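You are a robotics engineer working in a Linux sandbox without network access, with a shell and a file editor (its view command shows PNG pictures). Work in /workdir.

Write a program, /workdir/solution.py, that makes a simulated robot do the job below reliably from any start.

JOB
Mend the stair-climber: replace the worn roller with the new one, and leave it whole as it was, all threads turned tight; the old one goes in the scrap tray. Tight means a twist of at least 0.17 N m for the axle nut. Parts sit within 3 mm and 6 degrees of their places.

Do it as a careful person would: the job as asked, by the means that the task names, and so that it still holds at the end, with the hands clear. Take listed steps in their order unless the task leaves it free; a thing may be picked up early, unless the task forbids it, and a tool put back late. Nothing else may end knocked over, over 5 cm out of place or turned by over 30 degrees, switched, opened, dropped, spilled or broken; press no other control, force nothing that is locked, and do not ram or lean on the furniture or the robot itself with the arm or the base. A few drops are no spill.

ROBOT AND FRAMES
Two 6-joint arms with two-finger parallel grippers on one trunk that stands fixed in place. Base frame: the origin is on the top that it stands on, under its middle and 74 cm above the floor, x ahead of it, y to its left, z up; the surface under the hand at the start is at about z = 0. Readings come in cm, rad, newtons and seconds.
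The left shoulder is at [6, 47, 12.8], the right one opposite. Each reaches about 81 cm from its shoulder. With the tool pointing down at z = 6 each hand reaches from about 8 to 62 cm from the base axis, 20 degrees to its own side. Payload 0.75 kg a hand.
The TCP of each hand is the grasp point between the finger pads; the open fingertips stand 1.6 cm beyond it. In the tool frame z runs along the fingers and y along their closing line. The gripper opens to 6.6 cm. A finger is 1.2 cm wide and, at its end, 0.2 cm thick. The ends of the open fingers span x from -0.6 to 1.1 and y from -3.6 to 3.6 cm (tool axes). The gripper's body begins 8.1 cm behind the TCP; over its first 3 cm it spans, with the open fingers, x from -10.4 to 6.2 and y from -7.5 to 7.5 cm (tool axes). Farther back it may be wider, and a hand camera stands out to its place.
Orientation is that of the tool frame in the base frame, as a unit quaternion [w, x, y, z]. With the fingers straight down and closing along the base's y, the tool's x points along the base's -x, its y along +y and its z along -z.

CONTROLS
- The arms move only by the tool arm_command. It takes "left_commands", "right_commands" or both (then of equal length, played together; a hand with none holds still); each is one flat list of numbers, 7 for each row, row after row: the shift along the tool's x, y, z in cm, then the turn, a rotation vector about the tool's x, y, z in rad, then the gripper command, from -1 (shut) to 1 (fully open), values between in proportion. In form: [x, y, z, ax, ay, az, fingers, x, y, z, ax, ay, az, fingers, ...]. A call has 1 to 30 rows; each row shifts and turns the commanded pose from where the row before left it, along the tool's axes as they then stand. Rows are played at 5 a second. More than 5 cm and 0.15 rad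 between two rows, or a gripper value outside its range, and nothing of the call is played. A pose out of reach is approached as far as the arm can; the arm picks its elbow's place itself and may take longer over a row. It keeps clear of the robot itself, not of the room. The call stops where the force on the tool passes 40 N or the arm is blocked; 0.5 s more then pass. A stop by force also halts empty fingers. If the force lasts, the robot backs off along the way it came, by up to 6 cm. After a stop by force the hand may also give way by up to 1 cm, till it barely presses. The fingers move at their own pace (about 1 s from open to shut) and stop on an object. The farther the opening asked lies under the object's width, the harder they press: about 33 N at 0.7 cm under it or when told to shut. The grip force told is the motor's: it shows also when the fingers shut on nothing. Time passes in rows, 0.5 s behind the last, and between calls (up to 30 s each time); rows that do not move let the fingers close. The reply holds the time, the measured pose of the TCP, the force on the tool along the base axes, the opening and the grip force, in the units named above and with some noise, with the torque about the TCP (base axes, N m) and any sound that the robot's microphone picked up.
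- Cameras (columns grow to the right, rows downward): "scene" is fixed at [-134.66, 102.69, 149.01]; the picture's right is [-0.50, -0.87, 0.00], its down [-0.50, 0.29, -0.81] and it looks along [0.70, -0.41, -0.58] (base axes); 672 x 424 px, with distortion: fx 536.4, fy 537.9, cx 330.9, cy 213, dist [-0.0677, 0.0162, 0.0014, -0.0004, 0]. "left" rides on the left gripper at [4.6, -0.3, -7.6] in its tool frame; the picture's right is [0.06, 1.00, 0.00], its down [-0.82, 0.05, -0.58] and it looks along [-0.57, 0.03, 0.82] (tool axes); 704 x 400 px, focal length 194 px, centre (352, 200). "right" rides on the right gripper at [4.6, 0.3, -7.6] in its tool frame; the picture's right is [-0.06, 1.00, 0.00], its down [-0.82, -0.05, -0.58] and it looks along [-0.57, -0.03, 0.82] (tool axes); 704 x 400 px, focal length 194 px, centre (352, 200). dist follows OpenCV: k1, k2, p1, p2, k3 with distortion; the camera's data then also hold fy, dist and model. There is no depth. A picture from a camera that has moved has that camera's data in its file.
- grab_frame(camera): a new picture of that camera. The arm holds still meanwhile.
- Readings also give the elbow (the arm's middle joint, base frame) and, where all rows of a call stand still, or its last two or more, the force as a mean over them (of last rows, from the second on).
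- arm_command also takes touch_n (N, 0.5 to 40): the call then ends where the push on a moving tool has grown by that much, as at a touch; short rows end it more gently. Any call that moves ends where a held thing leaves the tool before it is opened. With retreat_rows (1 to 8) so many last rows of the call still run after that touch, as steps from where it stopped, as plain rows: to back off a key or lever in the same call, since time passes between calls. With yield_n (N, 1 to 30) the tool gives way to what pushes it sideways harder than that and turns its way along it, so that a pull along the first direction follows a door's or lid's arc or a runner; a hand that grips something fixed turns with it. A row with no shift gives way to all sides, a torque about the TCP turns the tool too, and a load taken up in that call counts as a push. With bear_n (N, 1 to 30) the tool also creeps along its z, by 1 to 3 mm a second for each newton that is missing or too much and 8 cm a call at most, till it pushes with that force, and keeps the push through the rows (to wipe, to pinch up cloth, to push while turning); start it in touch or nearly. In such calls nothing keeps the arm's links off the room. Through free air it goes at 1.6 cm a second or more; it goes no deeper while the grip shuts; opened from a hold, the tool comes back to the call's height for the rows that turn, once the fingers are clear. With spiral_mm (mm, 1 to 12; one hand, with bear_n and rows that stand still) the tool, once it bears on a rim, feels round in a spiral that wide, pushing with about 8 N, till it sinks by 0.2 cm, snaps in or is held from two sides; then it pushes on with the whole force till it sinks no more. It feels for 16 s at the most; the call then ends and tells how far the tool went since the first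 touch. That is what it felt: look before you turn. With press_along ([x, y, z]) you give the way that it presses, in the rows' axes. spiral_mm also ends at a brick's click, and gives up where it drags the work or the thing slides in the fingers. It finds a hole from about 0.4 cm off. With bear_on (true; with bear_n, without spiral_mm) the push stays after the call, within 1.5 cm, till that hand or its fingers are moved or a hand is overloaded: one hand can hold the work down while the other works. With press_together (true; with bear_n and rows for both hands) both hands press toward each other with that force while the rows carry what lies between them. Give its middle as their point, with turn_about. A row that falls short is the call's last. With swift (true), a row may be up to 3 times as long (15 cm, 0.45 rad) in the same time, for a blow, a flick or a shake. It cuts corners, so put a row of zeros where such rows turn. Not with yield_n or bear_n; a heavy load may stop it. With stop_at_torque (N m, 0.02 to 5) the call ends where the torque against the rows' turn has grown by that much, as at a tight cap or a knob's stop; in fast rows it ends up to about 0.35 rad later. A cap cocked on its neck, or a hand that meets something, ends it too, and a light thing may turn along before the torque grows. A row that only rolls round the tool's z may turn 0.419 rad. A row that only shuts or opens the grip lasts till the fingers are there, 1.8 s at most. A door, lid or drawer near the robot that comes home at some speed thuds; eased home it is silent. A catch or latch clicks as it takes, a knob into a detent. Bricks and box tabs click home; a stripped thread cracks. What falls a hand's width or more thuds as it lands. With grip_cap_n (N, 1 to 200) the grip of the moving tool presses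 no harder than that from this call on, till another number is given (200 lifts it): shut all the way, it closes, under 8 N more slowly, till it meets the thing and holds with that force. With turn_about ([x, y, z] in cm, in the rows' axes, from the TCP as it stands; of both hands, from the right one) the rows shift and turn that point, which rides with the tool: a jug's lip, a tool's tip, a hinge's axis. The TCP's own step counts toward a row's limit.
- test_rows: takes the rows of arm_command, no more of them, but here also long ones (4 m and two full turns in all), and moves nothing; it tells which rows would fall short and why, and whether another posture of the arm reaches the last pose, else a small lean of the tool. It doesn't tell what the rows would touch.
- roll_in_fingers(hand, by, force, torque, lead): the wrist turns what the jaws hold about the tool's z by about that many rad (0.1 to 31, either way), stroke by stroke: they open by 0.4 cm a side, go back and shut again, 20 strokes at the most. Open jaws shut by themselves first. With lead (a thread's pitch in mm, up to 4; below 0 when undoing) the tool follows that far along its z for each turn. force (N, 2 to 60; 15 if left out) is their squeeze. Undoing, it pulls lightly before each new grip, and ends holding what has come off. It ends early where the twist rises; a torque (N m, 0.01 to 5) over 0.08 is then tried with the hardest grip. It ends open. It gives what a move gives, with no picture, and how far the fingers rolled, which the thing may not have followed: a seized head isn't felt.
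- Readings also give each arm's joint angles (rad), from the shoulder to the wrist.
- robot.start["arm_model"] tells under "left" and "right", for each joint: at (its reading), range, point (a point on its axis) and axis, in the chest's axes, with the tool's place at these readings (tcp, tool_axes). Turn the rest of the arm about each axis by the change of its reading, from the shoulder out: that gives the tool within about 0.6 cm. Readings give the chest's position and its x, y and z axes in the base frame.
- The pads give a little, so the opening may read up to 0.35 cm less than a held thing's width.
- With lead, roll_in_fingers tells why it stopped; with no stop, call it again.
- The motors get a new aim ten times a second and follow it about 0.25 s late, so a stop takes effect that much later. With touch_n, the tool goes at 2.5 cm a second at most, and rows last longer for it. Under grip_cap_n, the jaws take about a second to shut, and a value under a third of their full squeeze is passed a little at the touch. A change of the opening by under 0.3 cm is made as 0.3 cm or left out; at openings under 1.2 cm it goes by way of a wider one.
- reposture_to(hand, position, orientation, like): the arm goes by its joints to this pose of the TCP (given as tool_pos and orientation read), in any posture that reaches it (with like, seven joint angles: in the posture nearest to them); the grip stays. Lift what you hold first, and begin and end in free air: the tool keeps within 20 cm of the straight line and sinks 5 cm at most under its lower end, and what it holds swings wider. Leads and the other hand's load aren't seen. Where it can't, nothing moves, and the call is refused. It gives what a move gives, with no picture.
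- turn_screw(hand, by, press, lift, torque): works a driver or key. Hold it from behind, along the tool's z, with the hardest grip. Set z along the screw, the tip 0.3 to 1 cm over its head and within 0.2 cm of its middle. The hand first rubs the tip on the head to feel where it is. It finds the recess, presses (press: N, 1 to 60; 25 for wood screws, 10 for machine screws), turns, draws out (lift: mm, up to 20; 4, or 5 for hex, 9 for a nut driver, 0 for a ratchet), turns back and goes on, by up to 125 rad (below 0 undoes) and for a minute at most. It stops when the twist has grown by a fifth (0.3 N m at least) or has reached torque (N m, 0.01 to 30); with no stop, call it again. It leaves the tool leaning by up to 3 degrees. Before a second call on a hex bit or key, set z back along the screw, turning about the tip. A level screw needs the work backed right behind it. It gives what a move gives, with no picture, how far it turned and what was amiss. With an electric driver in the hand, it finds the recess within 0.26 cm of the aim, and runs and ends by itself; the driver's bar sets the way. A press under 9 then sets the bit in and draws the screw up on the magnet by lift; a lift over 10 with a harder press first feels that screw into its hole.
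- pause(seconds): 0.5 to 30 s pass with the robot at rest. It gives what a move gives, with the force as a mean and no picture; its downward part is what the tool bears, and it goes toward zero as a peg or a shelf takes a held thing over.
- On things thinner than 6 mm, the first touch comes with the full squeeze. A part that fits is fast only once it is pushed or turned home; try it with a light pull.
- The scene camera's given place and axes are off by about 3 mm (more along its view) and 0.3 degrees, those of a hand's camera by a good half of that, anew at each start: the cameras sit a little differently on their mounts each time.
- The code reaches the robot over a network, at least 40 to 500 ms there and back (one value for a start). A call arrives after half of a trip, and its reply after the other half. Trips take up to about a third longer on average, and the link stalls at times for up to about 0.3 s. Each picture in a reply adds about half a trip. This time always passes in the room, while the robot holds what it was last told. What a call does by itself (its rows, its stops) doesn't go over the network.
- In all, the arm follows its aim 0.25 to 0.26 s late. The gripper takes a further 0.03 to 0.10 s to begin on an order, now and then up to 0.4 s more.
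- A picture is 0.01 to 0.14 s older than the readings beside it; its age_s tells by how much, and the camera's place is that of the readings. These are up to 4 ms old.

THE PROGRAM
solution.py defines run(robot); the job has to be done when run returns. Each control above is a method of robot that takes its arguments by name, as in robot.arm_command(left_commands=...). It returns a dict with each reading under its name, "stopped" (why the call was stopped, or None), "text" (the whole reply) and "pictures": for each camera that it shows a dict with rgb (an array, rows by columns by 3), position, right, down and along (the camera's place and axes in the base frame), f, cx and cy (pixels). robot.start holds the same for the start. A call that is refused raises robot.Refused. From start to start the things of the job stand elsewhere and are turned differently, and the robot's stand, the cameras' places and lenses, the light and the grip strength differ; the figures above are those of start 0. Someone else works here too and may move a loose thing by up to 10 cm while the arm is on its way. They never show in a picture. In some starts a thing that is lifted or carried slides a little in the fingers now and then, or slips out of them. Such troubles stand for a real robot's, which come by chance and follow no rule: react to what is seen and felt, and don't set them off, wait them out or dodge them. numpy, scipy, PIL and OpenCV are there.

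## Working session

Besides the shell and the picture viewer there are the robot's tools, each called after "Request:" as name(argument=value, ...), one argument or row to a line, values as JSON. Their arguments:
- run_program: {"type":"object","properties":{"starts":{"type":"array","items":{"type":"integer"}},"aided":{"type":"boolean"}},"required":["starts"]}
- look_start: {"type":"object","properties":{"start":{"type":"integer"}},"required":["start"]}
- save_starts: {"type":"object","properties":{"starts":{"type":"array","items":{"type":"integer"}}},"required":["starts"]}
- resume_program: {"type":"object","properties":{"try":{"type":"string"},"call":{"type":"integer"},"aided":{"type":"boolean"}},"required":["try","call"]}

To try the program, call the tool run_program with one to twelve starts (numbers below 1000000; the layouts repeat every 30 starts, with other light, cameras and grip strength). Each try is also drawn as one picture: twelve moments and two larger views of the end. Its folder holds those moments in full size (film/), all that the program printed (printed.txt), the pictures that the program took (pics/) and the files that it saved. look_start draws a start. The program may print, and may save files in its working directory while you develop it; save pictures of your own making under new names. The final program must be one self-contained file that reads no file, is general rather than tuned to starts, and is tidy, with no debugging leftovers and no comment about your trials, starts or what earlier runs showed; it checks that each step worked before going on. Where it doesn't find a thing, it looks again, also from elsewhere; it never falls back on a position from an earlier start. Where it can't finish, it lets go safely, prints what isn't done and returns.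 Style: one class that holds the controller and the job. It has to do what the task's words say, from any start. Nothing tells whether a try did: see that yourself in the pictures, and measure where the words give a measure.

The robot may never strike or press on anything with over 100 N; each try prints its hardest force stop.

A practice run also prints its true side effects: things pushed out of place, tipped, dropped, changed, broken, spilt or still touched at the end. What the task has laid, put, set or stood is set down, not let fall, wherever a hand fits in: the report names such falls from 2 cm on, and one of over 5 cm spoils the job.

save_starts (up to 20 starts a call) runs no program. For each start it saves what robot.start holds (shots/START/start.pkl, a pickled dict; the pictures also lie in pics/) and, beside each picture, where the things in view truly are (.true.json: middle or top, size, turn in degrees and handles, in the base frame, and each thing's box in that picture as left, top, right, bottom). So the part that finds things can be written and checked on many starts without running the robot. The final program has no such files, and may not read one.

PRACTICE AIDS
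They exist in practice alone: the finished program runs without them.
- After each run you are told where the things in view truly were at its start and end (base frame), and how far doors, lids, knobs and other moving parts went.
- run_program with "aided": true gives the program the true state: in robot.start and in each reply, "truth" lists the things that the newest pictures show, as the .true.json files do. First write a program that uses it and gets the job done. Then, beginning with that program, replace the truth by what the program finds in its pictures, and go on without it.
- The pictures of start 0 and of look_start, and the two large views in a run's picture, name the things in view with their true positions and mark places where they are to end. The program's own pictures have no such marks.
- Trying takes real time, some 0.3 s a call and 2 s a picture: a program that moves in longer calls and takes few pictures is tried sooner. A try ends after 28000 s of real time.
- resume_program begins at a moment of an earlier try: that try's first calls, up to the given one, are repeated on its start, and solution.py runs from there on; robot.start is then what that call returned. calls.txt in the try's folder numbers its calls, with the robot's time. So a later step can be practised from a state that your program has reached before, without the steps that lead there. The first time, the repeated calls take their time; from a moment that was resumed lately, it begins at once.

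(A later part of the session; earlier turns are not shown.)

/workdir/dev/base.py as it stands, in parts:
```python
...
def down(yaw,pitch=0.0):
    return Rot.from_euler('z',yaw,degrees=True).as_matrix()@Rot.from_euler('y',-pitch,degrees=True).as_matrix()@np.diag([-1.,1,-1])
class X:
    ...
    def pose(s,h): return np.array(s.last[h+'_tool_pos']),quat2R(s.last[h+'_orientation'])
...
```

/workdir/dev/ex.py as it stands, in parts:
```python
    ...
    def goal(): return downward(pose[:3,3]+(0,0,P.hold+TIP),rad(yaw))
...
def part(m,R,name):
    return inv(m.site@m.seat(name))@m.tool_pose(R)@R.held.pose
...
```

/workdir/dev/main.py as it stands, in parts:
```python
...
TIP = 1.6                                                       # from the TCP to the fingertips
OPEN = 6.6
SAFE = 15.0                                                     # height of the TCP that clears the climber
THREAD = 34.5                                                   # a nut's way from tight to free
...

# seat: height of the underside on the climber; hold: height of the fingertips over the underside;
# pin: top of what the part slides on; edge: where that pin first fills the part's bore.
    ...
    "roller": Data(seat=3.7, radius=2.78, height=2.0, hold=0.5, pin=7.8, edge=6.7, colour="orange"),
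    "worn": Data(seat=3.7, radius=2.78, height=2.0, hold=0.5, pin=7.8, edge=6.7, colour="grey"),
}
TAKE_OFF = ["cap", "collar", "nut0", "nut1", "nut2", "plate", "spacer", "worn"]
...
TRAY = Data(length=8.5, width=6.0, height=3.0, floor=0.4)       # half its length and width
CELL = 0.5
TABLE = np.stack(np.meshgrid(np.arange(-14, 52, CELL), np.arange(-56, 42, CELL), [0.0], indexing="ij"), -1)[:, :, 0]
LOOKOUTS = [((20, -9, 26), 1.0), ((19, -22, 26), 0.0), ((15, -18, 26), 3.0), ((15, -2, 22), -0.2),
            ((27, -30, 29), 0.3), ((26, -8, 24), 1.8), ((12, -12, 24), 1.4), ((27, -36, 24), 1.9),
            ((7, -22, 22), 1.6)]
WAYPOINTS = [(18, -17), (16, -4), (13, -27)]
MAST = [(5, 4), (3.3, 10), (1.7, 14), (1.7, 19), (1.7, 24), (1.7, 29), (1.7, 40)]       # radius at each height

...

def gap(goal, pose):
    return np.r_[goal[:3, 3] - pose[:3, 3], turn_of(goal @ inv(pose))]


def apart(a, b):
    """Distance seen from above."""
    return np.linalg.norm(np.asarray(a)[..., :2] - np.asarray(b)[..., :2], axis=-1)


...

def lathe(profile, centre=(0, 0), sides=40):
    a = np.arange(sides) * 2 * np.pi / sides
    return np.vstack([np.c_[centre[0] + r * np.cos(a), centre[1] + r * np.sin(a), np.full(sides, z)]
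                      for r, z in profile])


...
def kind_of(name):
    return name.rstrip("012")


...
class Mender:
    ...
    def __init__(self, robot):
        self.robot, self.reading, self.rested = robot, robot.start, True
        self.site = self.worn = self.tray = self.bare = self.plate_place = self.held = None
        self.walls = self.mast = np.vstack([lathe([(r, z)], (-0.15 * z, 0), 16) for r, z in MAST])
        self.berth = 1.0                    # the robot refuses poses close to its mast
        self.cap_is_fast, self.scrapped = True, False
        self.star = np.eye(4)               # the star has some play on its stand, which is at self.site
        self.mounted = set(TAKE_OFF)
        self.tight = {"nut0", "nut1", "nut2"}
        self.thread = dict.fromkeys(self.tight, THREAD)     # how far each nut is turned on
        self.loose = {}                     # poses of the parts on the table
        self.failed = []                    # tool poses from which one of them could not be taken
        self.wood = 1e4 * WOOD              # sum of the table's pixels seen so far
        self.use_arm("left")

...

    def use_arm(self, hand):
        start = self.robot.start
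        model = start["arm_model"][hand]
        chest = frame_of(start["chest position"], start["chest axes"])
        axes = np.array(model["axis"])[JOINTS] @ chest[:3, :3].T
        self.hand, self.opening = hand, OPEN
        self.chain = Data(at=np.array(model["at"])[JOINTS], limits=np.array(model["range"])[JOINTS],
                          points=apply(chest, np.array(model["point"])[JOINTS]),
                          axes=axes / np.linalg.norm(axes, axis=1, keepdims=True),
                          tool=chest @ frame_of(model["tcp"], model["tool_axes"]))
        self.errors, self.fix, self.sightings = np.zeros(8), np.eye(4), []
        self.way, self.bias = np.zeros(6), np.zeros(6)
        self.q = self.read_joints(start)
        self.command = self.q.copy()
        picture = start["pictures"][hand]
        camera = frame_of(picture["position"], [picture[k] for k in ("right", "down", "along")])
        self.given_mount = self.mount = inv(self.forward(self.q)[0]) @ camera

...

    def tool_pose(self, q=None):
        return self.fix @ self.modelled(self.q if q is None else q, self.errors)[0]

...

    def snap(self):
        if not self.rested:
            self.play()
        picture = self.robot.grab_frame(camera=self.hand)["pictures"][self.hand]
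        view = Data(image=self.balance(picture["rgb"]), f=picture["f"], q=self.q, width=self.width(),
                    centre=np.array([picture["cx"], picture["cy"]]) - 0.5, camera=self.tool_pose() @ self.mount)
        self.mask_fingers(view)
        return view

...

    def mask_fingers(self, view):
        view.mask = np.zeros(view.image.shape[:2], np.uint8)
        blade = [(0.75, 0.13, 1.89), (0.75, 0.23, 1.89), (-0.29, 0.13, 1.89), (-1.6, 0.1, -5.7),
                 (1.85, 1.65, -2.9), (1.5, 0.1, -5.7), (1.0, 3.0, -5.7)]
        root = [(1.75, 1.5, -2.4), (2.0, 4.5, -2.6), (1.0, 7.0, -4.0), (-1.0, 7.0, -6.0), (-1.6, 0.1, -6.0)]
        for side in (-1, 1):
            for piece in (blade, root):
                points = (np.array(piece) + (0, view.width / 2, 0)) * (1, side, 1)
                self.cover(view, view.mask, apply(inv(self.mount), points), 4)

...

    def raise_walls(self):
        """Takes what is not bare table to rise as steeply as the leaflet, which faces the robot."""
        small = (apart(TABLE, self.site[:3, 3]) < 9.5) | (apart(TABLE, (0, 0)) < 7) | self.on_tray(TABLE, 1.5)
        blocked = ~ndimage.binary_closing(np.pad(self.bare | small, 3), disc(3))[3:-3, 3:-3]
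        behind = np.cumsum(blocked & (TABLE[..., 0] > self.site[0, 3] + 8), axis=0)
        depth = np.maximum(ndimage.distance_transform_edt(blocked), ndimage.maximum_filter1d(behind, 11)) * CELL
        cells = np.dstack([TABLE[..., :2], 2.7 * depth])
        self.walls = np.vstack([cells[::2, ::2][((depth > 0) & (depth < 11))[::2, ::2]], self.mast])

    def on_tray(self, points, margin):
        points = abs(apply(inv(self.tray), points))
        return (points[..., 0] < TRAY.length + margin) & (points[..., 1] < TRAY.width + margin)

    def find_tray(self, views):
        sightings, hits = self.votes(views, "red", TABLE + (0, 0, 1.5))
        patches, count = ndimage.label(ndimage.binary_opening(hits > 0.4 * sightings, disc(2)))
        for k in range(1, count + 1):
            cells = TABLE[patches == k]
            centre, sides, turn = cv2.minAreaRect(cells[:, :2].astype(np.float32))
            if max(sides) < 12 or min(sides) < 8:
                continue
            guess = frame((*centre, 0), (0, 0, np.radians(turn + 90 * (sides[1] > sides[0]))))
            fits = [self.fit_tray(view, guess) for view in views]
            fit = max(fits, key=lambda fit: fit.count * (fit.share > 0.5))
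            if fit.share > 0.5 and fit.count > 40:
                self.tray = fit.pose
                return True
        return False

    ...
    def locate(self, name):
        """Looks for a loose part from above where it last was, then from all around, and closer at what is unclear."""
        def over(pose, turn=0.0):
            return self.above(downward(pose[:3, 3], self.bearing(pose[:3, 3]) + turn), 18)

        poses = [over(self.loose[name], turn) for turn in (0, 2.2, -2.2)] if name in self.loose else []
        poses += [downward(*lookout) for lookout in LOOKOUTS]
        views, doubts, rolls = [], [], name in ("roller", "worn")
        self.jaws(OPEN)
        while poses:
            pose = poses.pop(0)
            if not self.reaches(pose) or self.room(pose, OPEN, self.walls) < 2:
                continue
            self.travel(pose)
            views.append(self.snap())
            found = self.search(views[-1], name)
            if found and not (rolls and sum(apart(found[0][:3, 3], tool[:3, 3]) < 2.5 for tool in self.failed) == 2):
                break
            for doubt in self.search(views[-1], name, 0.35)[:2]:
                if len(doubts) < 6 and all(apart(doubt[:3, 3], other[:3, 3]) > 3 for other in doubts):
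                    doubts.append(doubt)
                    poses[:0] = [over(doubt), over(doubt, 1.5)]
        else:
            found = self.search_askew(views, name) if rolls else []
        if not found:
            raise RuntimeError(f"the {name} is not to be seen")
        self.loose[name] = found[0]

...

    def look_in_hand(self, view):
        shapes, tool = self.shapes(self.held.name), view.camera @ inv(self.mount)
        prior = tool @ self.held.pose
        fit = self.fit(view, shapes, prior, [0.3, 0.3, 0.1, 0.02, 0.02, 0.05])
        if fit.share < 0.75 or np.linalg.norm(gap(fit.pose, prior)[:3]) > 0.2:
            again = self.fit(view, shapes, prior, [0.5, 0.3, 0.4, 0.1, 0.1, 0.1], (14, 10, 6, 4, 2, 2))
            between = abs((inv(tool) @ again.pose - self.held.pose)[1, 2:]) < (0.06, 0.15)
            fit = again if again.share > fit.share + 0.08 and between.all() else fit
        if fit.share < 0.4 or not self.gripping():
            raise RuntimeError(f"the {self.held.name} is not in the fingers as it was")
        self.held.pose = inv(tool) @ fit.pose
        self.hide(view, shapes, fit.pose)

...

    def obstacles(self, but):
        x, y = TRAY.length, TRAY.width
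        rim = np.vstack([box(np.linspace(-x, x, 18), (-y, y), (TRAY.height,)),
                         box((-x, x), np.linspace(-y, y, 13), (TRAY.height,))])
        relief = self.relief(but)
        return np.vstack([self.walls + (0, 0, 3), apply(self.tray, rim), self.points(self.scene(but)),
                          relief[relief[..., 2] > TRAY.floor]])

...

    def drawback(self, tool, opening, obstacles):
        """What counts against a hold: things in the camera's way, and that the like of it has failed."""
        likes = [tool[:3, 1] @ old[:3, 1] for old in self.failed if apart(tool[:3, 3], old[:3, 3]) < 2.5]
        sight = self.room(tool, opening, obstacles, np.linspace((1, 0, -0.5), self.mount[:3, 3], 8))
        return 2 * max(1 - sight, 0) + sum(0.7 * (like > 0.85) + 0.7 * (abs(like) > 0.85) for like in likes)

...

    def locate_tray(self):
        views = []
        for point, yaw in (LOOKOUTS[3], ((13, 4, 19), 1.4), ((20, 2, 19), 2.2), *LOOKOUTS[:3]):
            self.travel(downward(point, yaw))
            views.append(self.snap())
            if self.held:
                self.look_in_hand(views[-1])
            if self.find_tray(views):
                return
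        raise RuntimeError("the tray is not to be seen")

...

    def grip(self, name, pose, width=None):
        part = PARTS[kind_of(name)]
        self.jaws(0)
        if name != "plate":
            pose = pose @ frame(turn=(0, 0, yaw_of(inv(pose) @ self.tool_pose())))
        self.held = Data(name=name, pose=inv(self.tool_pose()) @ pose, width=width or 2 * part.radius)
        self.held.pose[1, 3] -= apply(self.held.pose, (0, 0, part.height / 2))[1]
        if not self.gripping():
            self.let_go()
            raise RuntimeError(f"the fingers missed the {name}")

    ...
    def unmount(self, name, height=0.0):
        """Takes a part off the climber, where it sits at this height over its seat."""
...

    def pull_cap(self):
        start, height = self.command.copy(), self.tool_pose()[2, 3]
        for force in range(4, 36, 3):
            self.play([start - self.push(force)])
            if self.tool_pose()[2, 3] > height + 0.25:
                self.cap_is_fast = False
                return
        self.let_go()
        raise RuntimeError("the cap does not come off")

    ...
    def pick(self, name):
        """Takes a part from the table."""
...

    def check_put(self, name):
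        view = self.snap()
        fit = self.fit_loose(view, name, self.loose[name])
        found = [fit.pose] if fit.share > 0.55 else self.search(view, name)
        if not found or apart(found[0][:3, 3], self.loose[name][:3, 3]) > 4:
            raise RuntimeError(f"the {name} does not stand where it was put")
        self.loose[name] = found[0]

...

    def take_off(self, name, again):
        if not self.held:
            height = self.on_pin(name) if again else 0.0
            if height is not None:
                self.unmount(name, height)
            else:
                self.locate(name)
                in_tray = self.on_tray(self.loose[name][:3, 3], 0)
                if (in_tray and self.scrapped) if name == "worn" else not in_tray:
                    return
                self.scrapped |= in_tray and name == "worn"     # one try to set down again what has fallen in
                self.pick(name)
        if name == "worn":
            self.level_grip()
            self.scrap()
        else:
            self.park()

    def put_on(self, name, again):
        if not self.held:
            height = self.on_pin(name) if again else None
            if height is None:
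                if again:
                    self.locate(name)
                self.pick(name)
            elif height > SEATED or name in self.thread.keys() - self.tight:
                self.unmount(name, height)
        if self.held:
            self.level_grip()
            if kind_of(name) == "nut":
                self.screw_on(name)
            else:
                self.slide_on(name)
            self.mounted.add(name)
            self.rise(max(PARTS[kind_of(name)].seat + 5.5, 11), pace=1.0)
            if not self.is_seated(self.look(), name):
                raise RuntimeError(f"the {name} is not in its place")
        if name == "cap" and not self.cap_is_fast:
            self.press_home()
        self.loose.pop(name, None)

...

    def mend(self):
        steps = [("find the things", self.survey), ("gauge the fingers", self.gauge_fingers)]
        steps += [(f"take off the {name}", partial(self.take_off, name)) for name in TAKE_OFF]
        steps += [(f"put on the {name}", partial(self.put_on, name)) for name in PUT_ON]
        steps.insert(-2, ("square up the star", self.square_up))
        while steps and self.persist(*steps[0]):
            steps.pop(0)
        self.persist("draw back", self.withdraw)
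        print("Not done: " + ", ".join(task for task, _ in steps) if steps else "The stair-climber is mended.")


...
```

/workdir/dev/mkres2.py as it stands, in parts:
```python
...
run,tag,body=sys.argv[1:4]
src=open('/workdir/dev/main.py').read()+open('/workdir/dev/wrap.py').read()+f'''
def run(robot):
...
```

View /workdir/runs/031_start70/film.png

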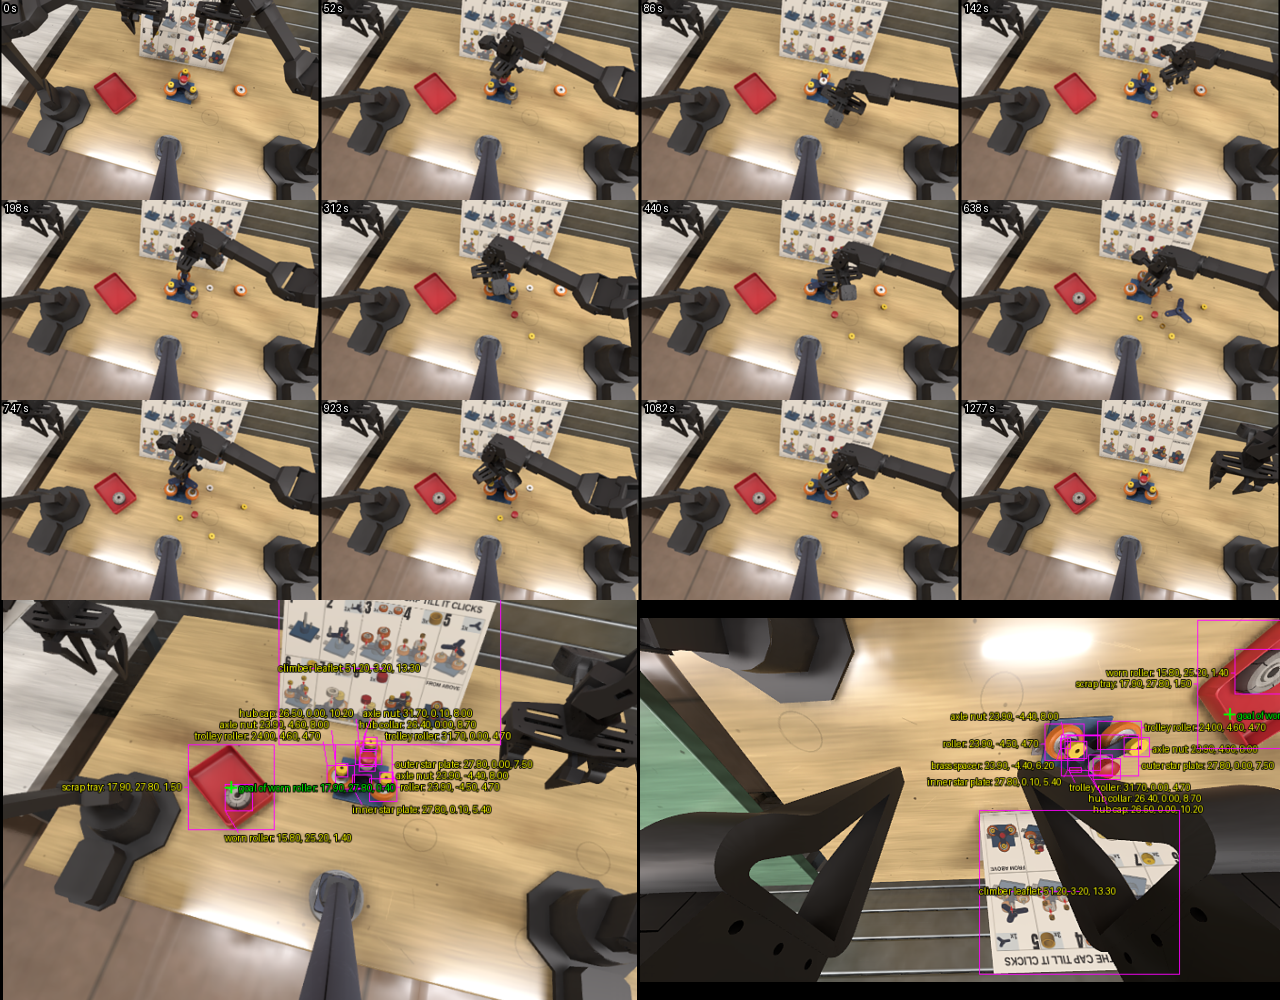

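```bash
cd /workdir; cp dev/main.py dev/main_v12.py; grep -l -i "crack" runs/0[23]*/log.txt; grep -h -o "heard: [a-z ,]*" runs/02[1356]_*/log.txt runs/03*/log.txt | sort | uniq -c; python - <<'E'
s=open('dev/main.py').read()
def rep(a,b):
    global s
    assert s.count(a)==1,(a,s.count(a))
    s=s.replace(a,b)
def doc(signature,text,indent=8):
    rep(signature+'\n',signature+'\n'+' '*indent+'"""'+text+'"""\n')

rep('''            if height is not None:
                self.unmount(name, height)
            else:
                self.locate(name)
                in_tray = self.on_tray(self.loose[name][:3, 3], 0)
                if (in_tray and self.scrapped) if name == "worn" else not in_tray:
                    return
                self.scrapped |= in_tray and name == "worn"     # one try to set down again what has fallen in
                self.pick(name)
        if name == "worn":
''','''            if height is not None:
                self.unmount(name, height)
            elif self.may_stay(name):
                return
            else:
                self.pick(name)
        self.mounted.discard(name)
        if name == "worn":
''')
rep('''    def take_off(self, name, again):
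''','''    def may_stay(self, name):
        """Looks for a part that has left the climber; tells whether it lies where it should."""
        self.locate(name)
        in_tray = self.on_tray(self.loose[name][:3, 3], 0)
        if name != "worn":
            return not in_tray
        if in_tray and not self.scrapped:   # it has fallen in, and is set down properly once
            self.scrapped = True
            return False
        return in_tray

    def take_off(self, name, again):
        """Takes a part off the climber and lays it aside; after a trouble it first looks where the part is."""
''')
rep('''            if found and not (rolls and sum(apart(found[0][:3, 3], tool[:3, 3]) < 2.5 for tool in self.failed) == 2):
                break
''','''            maybe_askew = found and rolls and len(self.failed_at(found[0])) == 2
            if found and not maybe_askew:
                break
''')
rep('''    def drawback(self, tool, opening, obstacles):
''','''    def failed_at(self, pose):
        return [tool for tool in self.failed if apart(tool[:3, 3], pose[:3, 3]) < 2.5]

    def drawback(self, tool, opening, obstacles):
''')
rep('for old in self.failed if apart(tool[:3, 3], old[:3, 3]) < 2.5]','for old in self.failed_at(tool)]')
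rep('''        self.cap_is_fast, self.scrapped = True, False
''','''        self.cap_is_fast = True             # follows the cap's snap and pop
        self.scrapped = False               # whether the hand has laid the worn roller in the tray
''')
rep('''        self.mounted = set(TAKE_OFF)
''','''        self.mounted = set(TAKE_OFF)        # the parts that are on the climber
''')
rep('''        self.site = self.worn = self.tray = self.bare = self.plate_place = self.held = None
''','''        self.site = self.tray = None        # poses of the climber's stand and of the tray
        self.worn = None                    # number of the axle with the worn roller
        self.bare = None                    # which cells of the table are free
        self.plate_place = None             # kept free for the plate, which needs the most room
        self.held = None                    # the part in the fingers, with its pose in the tool's frame
''')
rep('''# the star has some play on its stand, which is at self.site''','''# the star has some play on its stand''')
rep('''OPEN = 6.6
''','''OPEN = 6.6                                                      # the gripper's widest opening
''')
rep('''CELL = 0.5
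''','''CELL = 0.5                                                      # the table is mapped on a grid of such cells
''')
rep('''LOOKOUTS = [''','''# Places and yaws from which the hand's camera overlooks the table.
LOOKOUTS = [''')
rep('''WAYPOINTS = [(18, -17), (16, -4), (13, -27)]
''','''WAYPOINTS = [(18, -17), (16, -4), (13, -27)]                    # for ways around the robot's mast
''')
doc('def lathe(profile, centre=(0, 0), sides=40):','Points on a round body, given by its radius at some heights.',4)
doc('def gap(goal, pose):','The shift and the turn from a pose to the goal.',4)
doc('    def use_arm(self, hand):','Takes over this arm\'s model and its camera\'s place.')
doc('    def tool_pose(self, q=None):','The tool\'s true pose, as far as the sightings tell it.')
doc('    def snap(self):','Takes a picture with the hand at rest.')
doc('    def mask_fingers(self, view):','Marks the fingers in a view as the only thing not to be looked at.')
doc('    def raise_walls(self):'.replace('raise_walls(self):','find_tray(self, views):'),'Fits the tray to a red patch of its size; tells whether there is one.')
doc('    def look_in_hand(self, view):','Finds how the part sits in the fingers now: it may slide in them or slip out.')
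doc('    def obstacles(self, but):','Points on the tops of all that the hand has to keep clear of, but for one part.')
doc('    def locate_tray(self):','Looks for the tray from more and more places.')
doc('    def grip(self, name, pose, width=None):','Shuts the fingers on a part that is at this pose, and checks by their width that they hold it.')
doc('    def pull_cap(self):','Pulls on the cap harder and harder, till it comes off.')
doc('    def check_put(self, name):','Looks whether a part stands where it was set down.')
doc('    def put_on(self, name, again):','Mounts a part and checks its seat; after a trouble it first looks where the part is.')
doc('    def mend(self):','Does the whole job, step by step, and tells what is left undone.')
s=s.replace('"worn": Data(seat','WORN: Data(seat').replace('"worn"','WORN')
rep('''# seat: height of the underside''','''WORN = "worn roller"

# seat: height of the underside''')
open('dev/main.py','w').write(s)
E
awk 'length>120{print FILENAME": "FNR}' dev/main.py; grep -n "WORN" dev/main.py | cut -c1-140; sed -n 1,60p dev/main.py; cat dev/drop2.py
```

```text
     59 heard: pop
     54 heard: snap
28:WORN = "worn roller"
39:    WORN: Data(seat=3.7, radius=2.78, height=2.0, hold=0.5, pin=7.8, edge=6.7, colour="grey"),
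41:TAKE_OFF = ["cap", "collar", "nut0", "nut1", "nut2", "plate", "spacer", WORN]
667:        if kind in ("roller", WORN):
670:            if kind == WORN:
705:            elif not self.mounted & {WORN, "roller"}:
922:        views, doubts, rolls = [], [], name in ("roller", WORN)
1455:        obstacles, choices = self.obstacles(but=WORN), []
1491:        self.loose[WORN] = frame((*self.foot(self.tool_pose())[:2], TRAY.floor))
1497:        self.check_put(WORN)
1645:        if name != WORN:
1663:        if name == WORN:
"""Mend the stair-climber: swap its worn roller for the new one and build it up again.

The right hand does the work. Its camera matches a model of the climber to the edges in each picture; that
tells where the hand truly is, and from many such sightings the arm's own errors are learnt. Lengths are in
cm, angles in rad and poses are 4 x 4 matrices. A part's own frame lies in the middle of its underside.
"""
import re
from functools import partial
from types import SimpleNamespace as Data

import cv2
import numpy as np
from scipy import ndimage
from scipy.spatial import Delaunay, cKDTree
from scipy.spatial.transform import Rotation

JOINTS = [0, 1, 3, 4, 5, 6]                                     # the readings' joints that move
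SLACK = np.array([3.0, 15.0, 7.0, 4.0, 4.0, 4.5]) * 1e-3        # how far friction lets each trail its aim
STIFFNESS = np.array([50, 120, 200, 50, 40, 10])                # N m per rad
TIP = 1.6                                                       # from the TCP to the fingertips
OPEN = 6.6                                                      # the gripper's widest opening
SAFE = 15.0                                                     # height of the TCP that clears the climber
THREAD = 34.5                                                   # a nut's way from tight to free
SEATED = 0.6                                                    # how far off its seat a seated part may look
TWIST = 0.29                                                    # N m for the nuts, well above the 0.17 asked
WOOD = np.array([1.16, 1.0, 0.7])                               # the table's hue under neutral light

WORN = "worn roller"

# seat: height of the underside on the climber; hold: height of the fingertips over the underside;
# pin: top of what the part slides on; edge: where that pin first fills the part's bore.
PARTS = {
    "cap": Data(seat=9.3, radius=1.4, height=1.8, hold=0.4, pin=10.15, edge=10.15, colour="red"),
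    "collar": Data(seat=8.2, radius=1.52, height=1.0, hold=0.35, pin=10.15, edge=10.15, colour="pale"),
    "nut": Data(seat=7.2, radius=1.18, height=1.6, hold=0.6, pin=7.8, edge=7.8, colour="yellow"),
    "plate": Data(seat=6.7, radius=1.66, height=1.5, hold=0.75, pin=10.15, edge=10.15, colour="blue"),
    "spacer": Data(seat=5.7, radius=1.05, height=1.0, hold=0.25, pin=7.8, edge=6.7, colour="brass"),
    "roller": Data(seat=3.7, radius=2.78, height=2.0, hold=0.5, pin=7.8, edge=6.7, colour="orange"),
    WORN: Data(seat=3.7, radius=2.78, height=2.0, hold=0.5, pin=7.8, edge=6.7, colour="grey"),
}
TAKE_OFF = ["cap", "collar", "nut0", "nut1", "nut2", "plate", "spacer", WORN]
PUT_ON = ["roller", "spacer", "plate", "nut0", "nut1", "nut2", "collar", "cap"]
AXLES = [5.2 * np.array([np.cos(a), np.sin(a)]) for a in np.radians([0, 120, 240])]
TRAY = Data(length=8.5, width=6.0, height=3.0, floor=0.4)       # half its length and width
CELL = 0.5                                                      # the table is mapped on a grid of such cells
TABLE = np.stack(np.meshgrid(np.arange(-14, 52, CELL), np.arange(-56, 42, CELL), [0.0], indexing="ij"), -1)[:, :, 0]
# Places and yaws from which the hand's camera overlooks the table.
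LOOKOUTS = [((20, -9, 26), 1.0), ((19, -22, 26), 0.0), ((15, -18, 26), 3.0), ((15, -2, 22), -0.2),
            ((27, -30, 29), 0.3), ((26, -8, 24), 1.8), ((12, -12, 24), 1.4), ((27, -36, 24), 1.9),
            ((7, -22, 22), 1.6)]
WAYPOINTS = [(18, -17), (16, -4), (13, -27)]                    # for ways around the robot's mast
MAST = [(5, 4), (3.3, 10), (1.7, 14), (1.7, 19), (1.7, 24), (1.7, 29), (1.7, 40)]       # radius at each height


def frame(position=(0, 0, 0), turn=(0, 0, 0)):
    pose = np.eye(4)
    pose[:3, :3] = Rotation.from_rotvec(turn).as_matrix()
    pose[:3, 3] = position
    return pose



# ======================= forced tumbles of the rollers (test only)
_T = Data(left={'worn': 2, 'roller': 2}, rng=None)
def _tumble(self):
    name = self.held.name
    if _T.left.get(name, 0) <= 0: return
    _T.left[name] -= 1; r = _T.rng
    a, d = r.uniform(0, 6.28), 8.5 * np.sqrt(r.uniform(0.02, 1))
    p = self.site[:3, 3] + (d * np.cos(a), d * np.sin(a), SAFE); p[0] = max(p[0], 12)
    yaw = self.bearing(p) + r.uniform(-0.5, 0.5); step = np.array([0, r.choice([-1, 1]) * 3.0, 0])
    self.travel(downward(p - step, yaw))
    self.opening = OPEN; self.move(downward(p + step, yaw), pace=1.5, rest=3); self.jaws(0)
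    self.snap(); say('DROP', name, p - self.site[:3, 3])
    raise RuntimeError('forced drop')
_scrap0, _line0, _loc0 = Mender.scrap, Mender.line_up, Mender.locate
def _scrap(self): _tumble(self); _scrap0(self)
def _line_up(self, yaw): _tumble(self); _line0(self, yaw)
def _locate(self, name):
    try: _loc0(self, name)
    finally: say('TRUTH', name, [(t['centre'], t['tilt']) for t in (REC.truth or []) if t['name'] == {'worn': 'worn roller'}.get(name, name)], 'SEEN', apply(self.loose[name], (0, 0, 1)) if name in self.loose else None, np.degrees(np.arccos(self.loose[name][2, 2])).round() if name in self.loose else None)
Mender.scrap, Mender.line_up, Mender.locate = _scrap, _line_up, _locate
_run1 = run
def run(robot):
    _T.rng = np.random.default_rng(int(robot.start['pictures']['right']['rgb'][::7, ::7].sum()))
    _run1(robot)
```

```bash
cd /workdir; sed -i "s/left={'worn': 2, 'roller': 2}/left={WORN: 2, 'roller': 2}/" dev/drop2.py; cp dev/main.py dev/main_v13.py; cat dev/main.py dev/wrap.py dev/drop2.py > solution.py; python -c "import solution; print(solution.kind_of(solution.WORN))"
```

```text
worn roller
```

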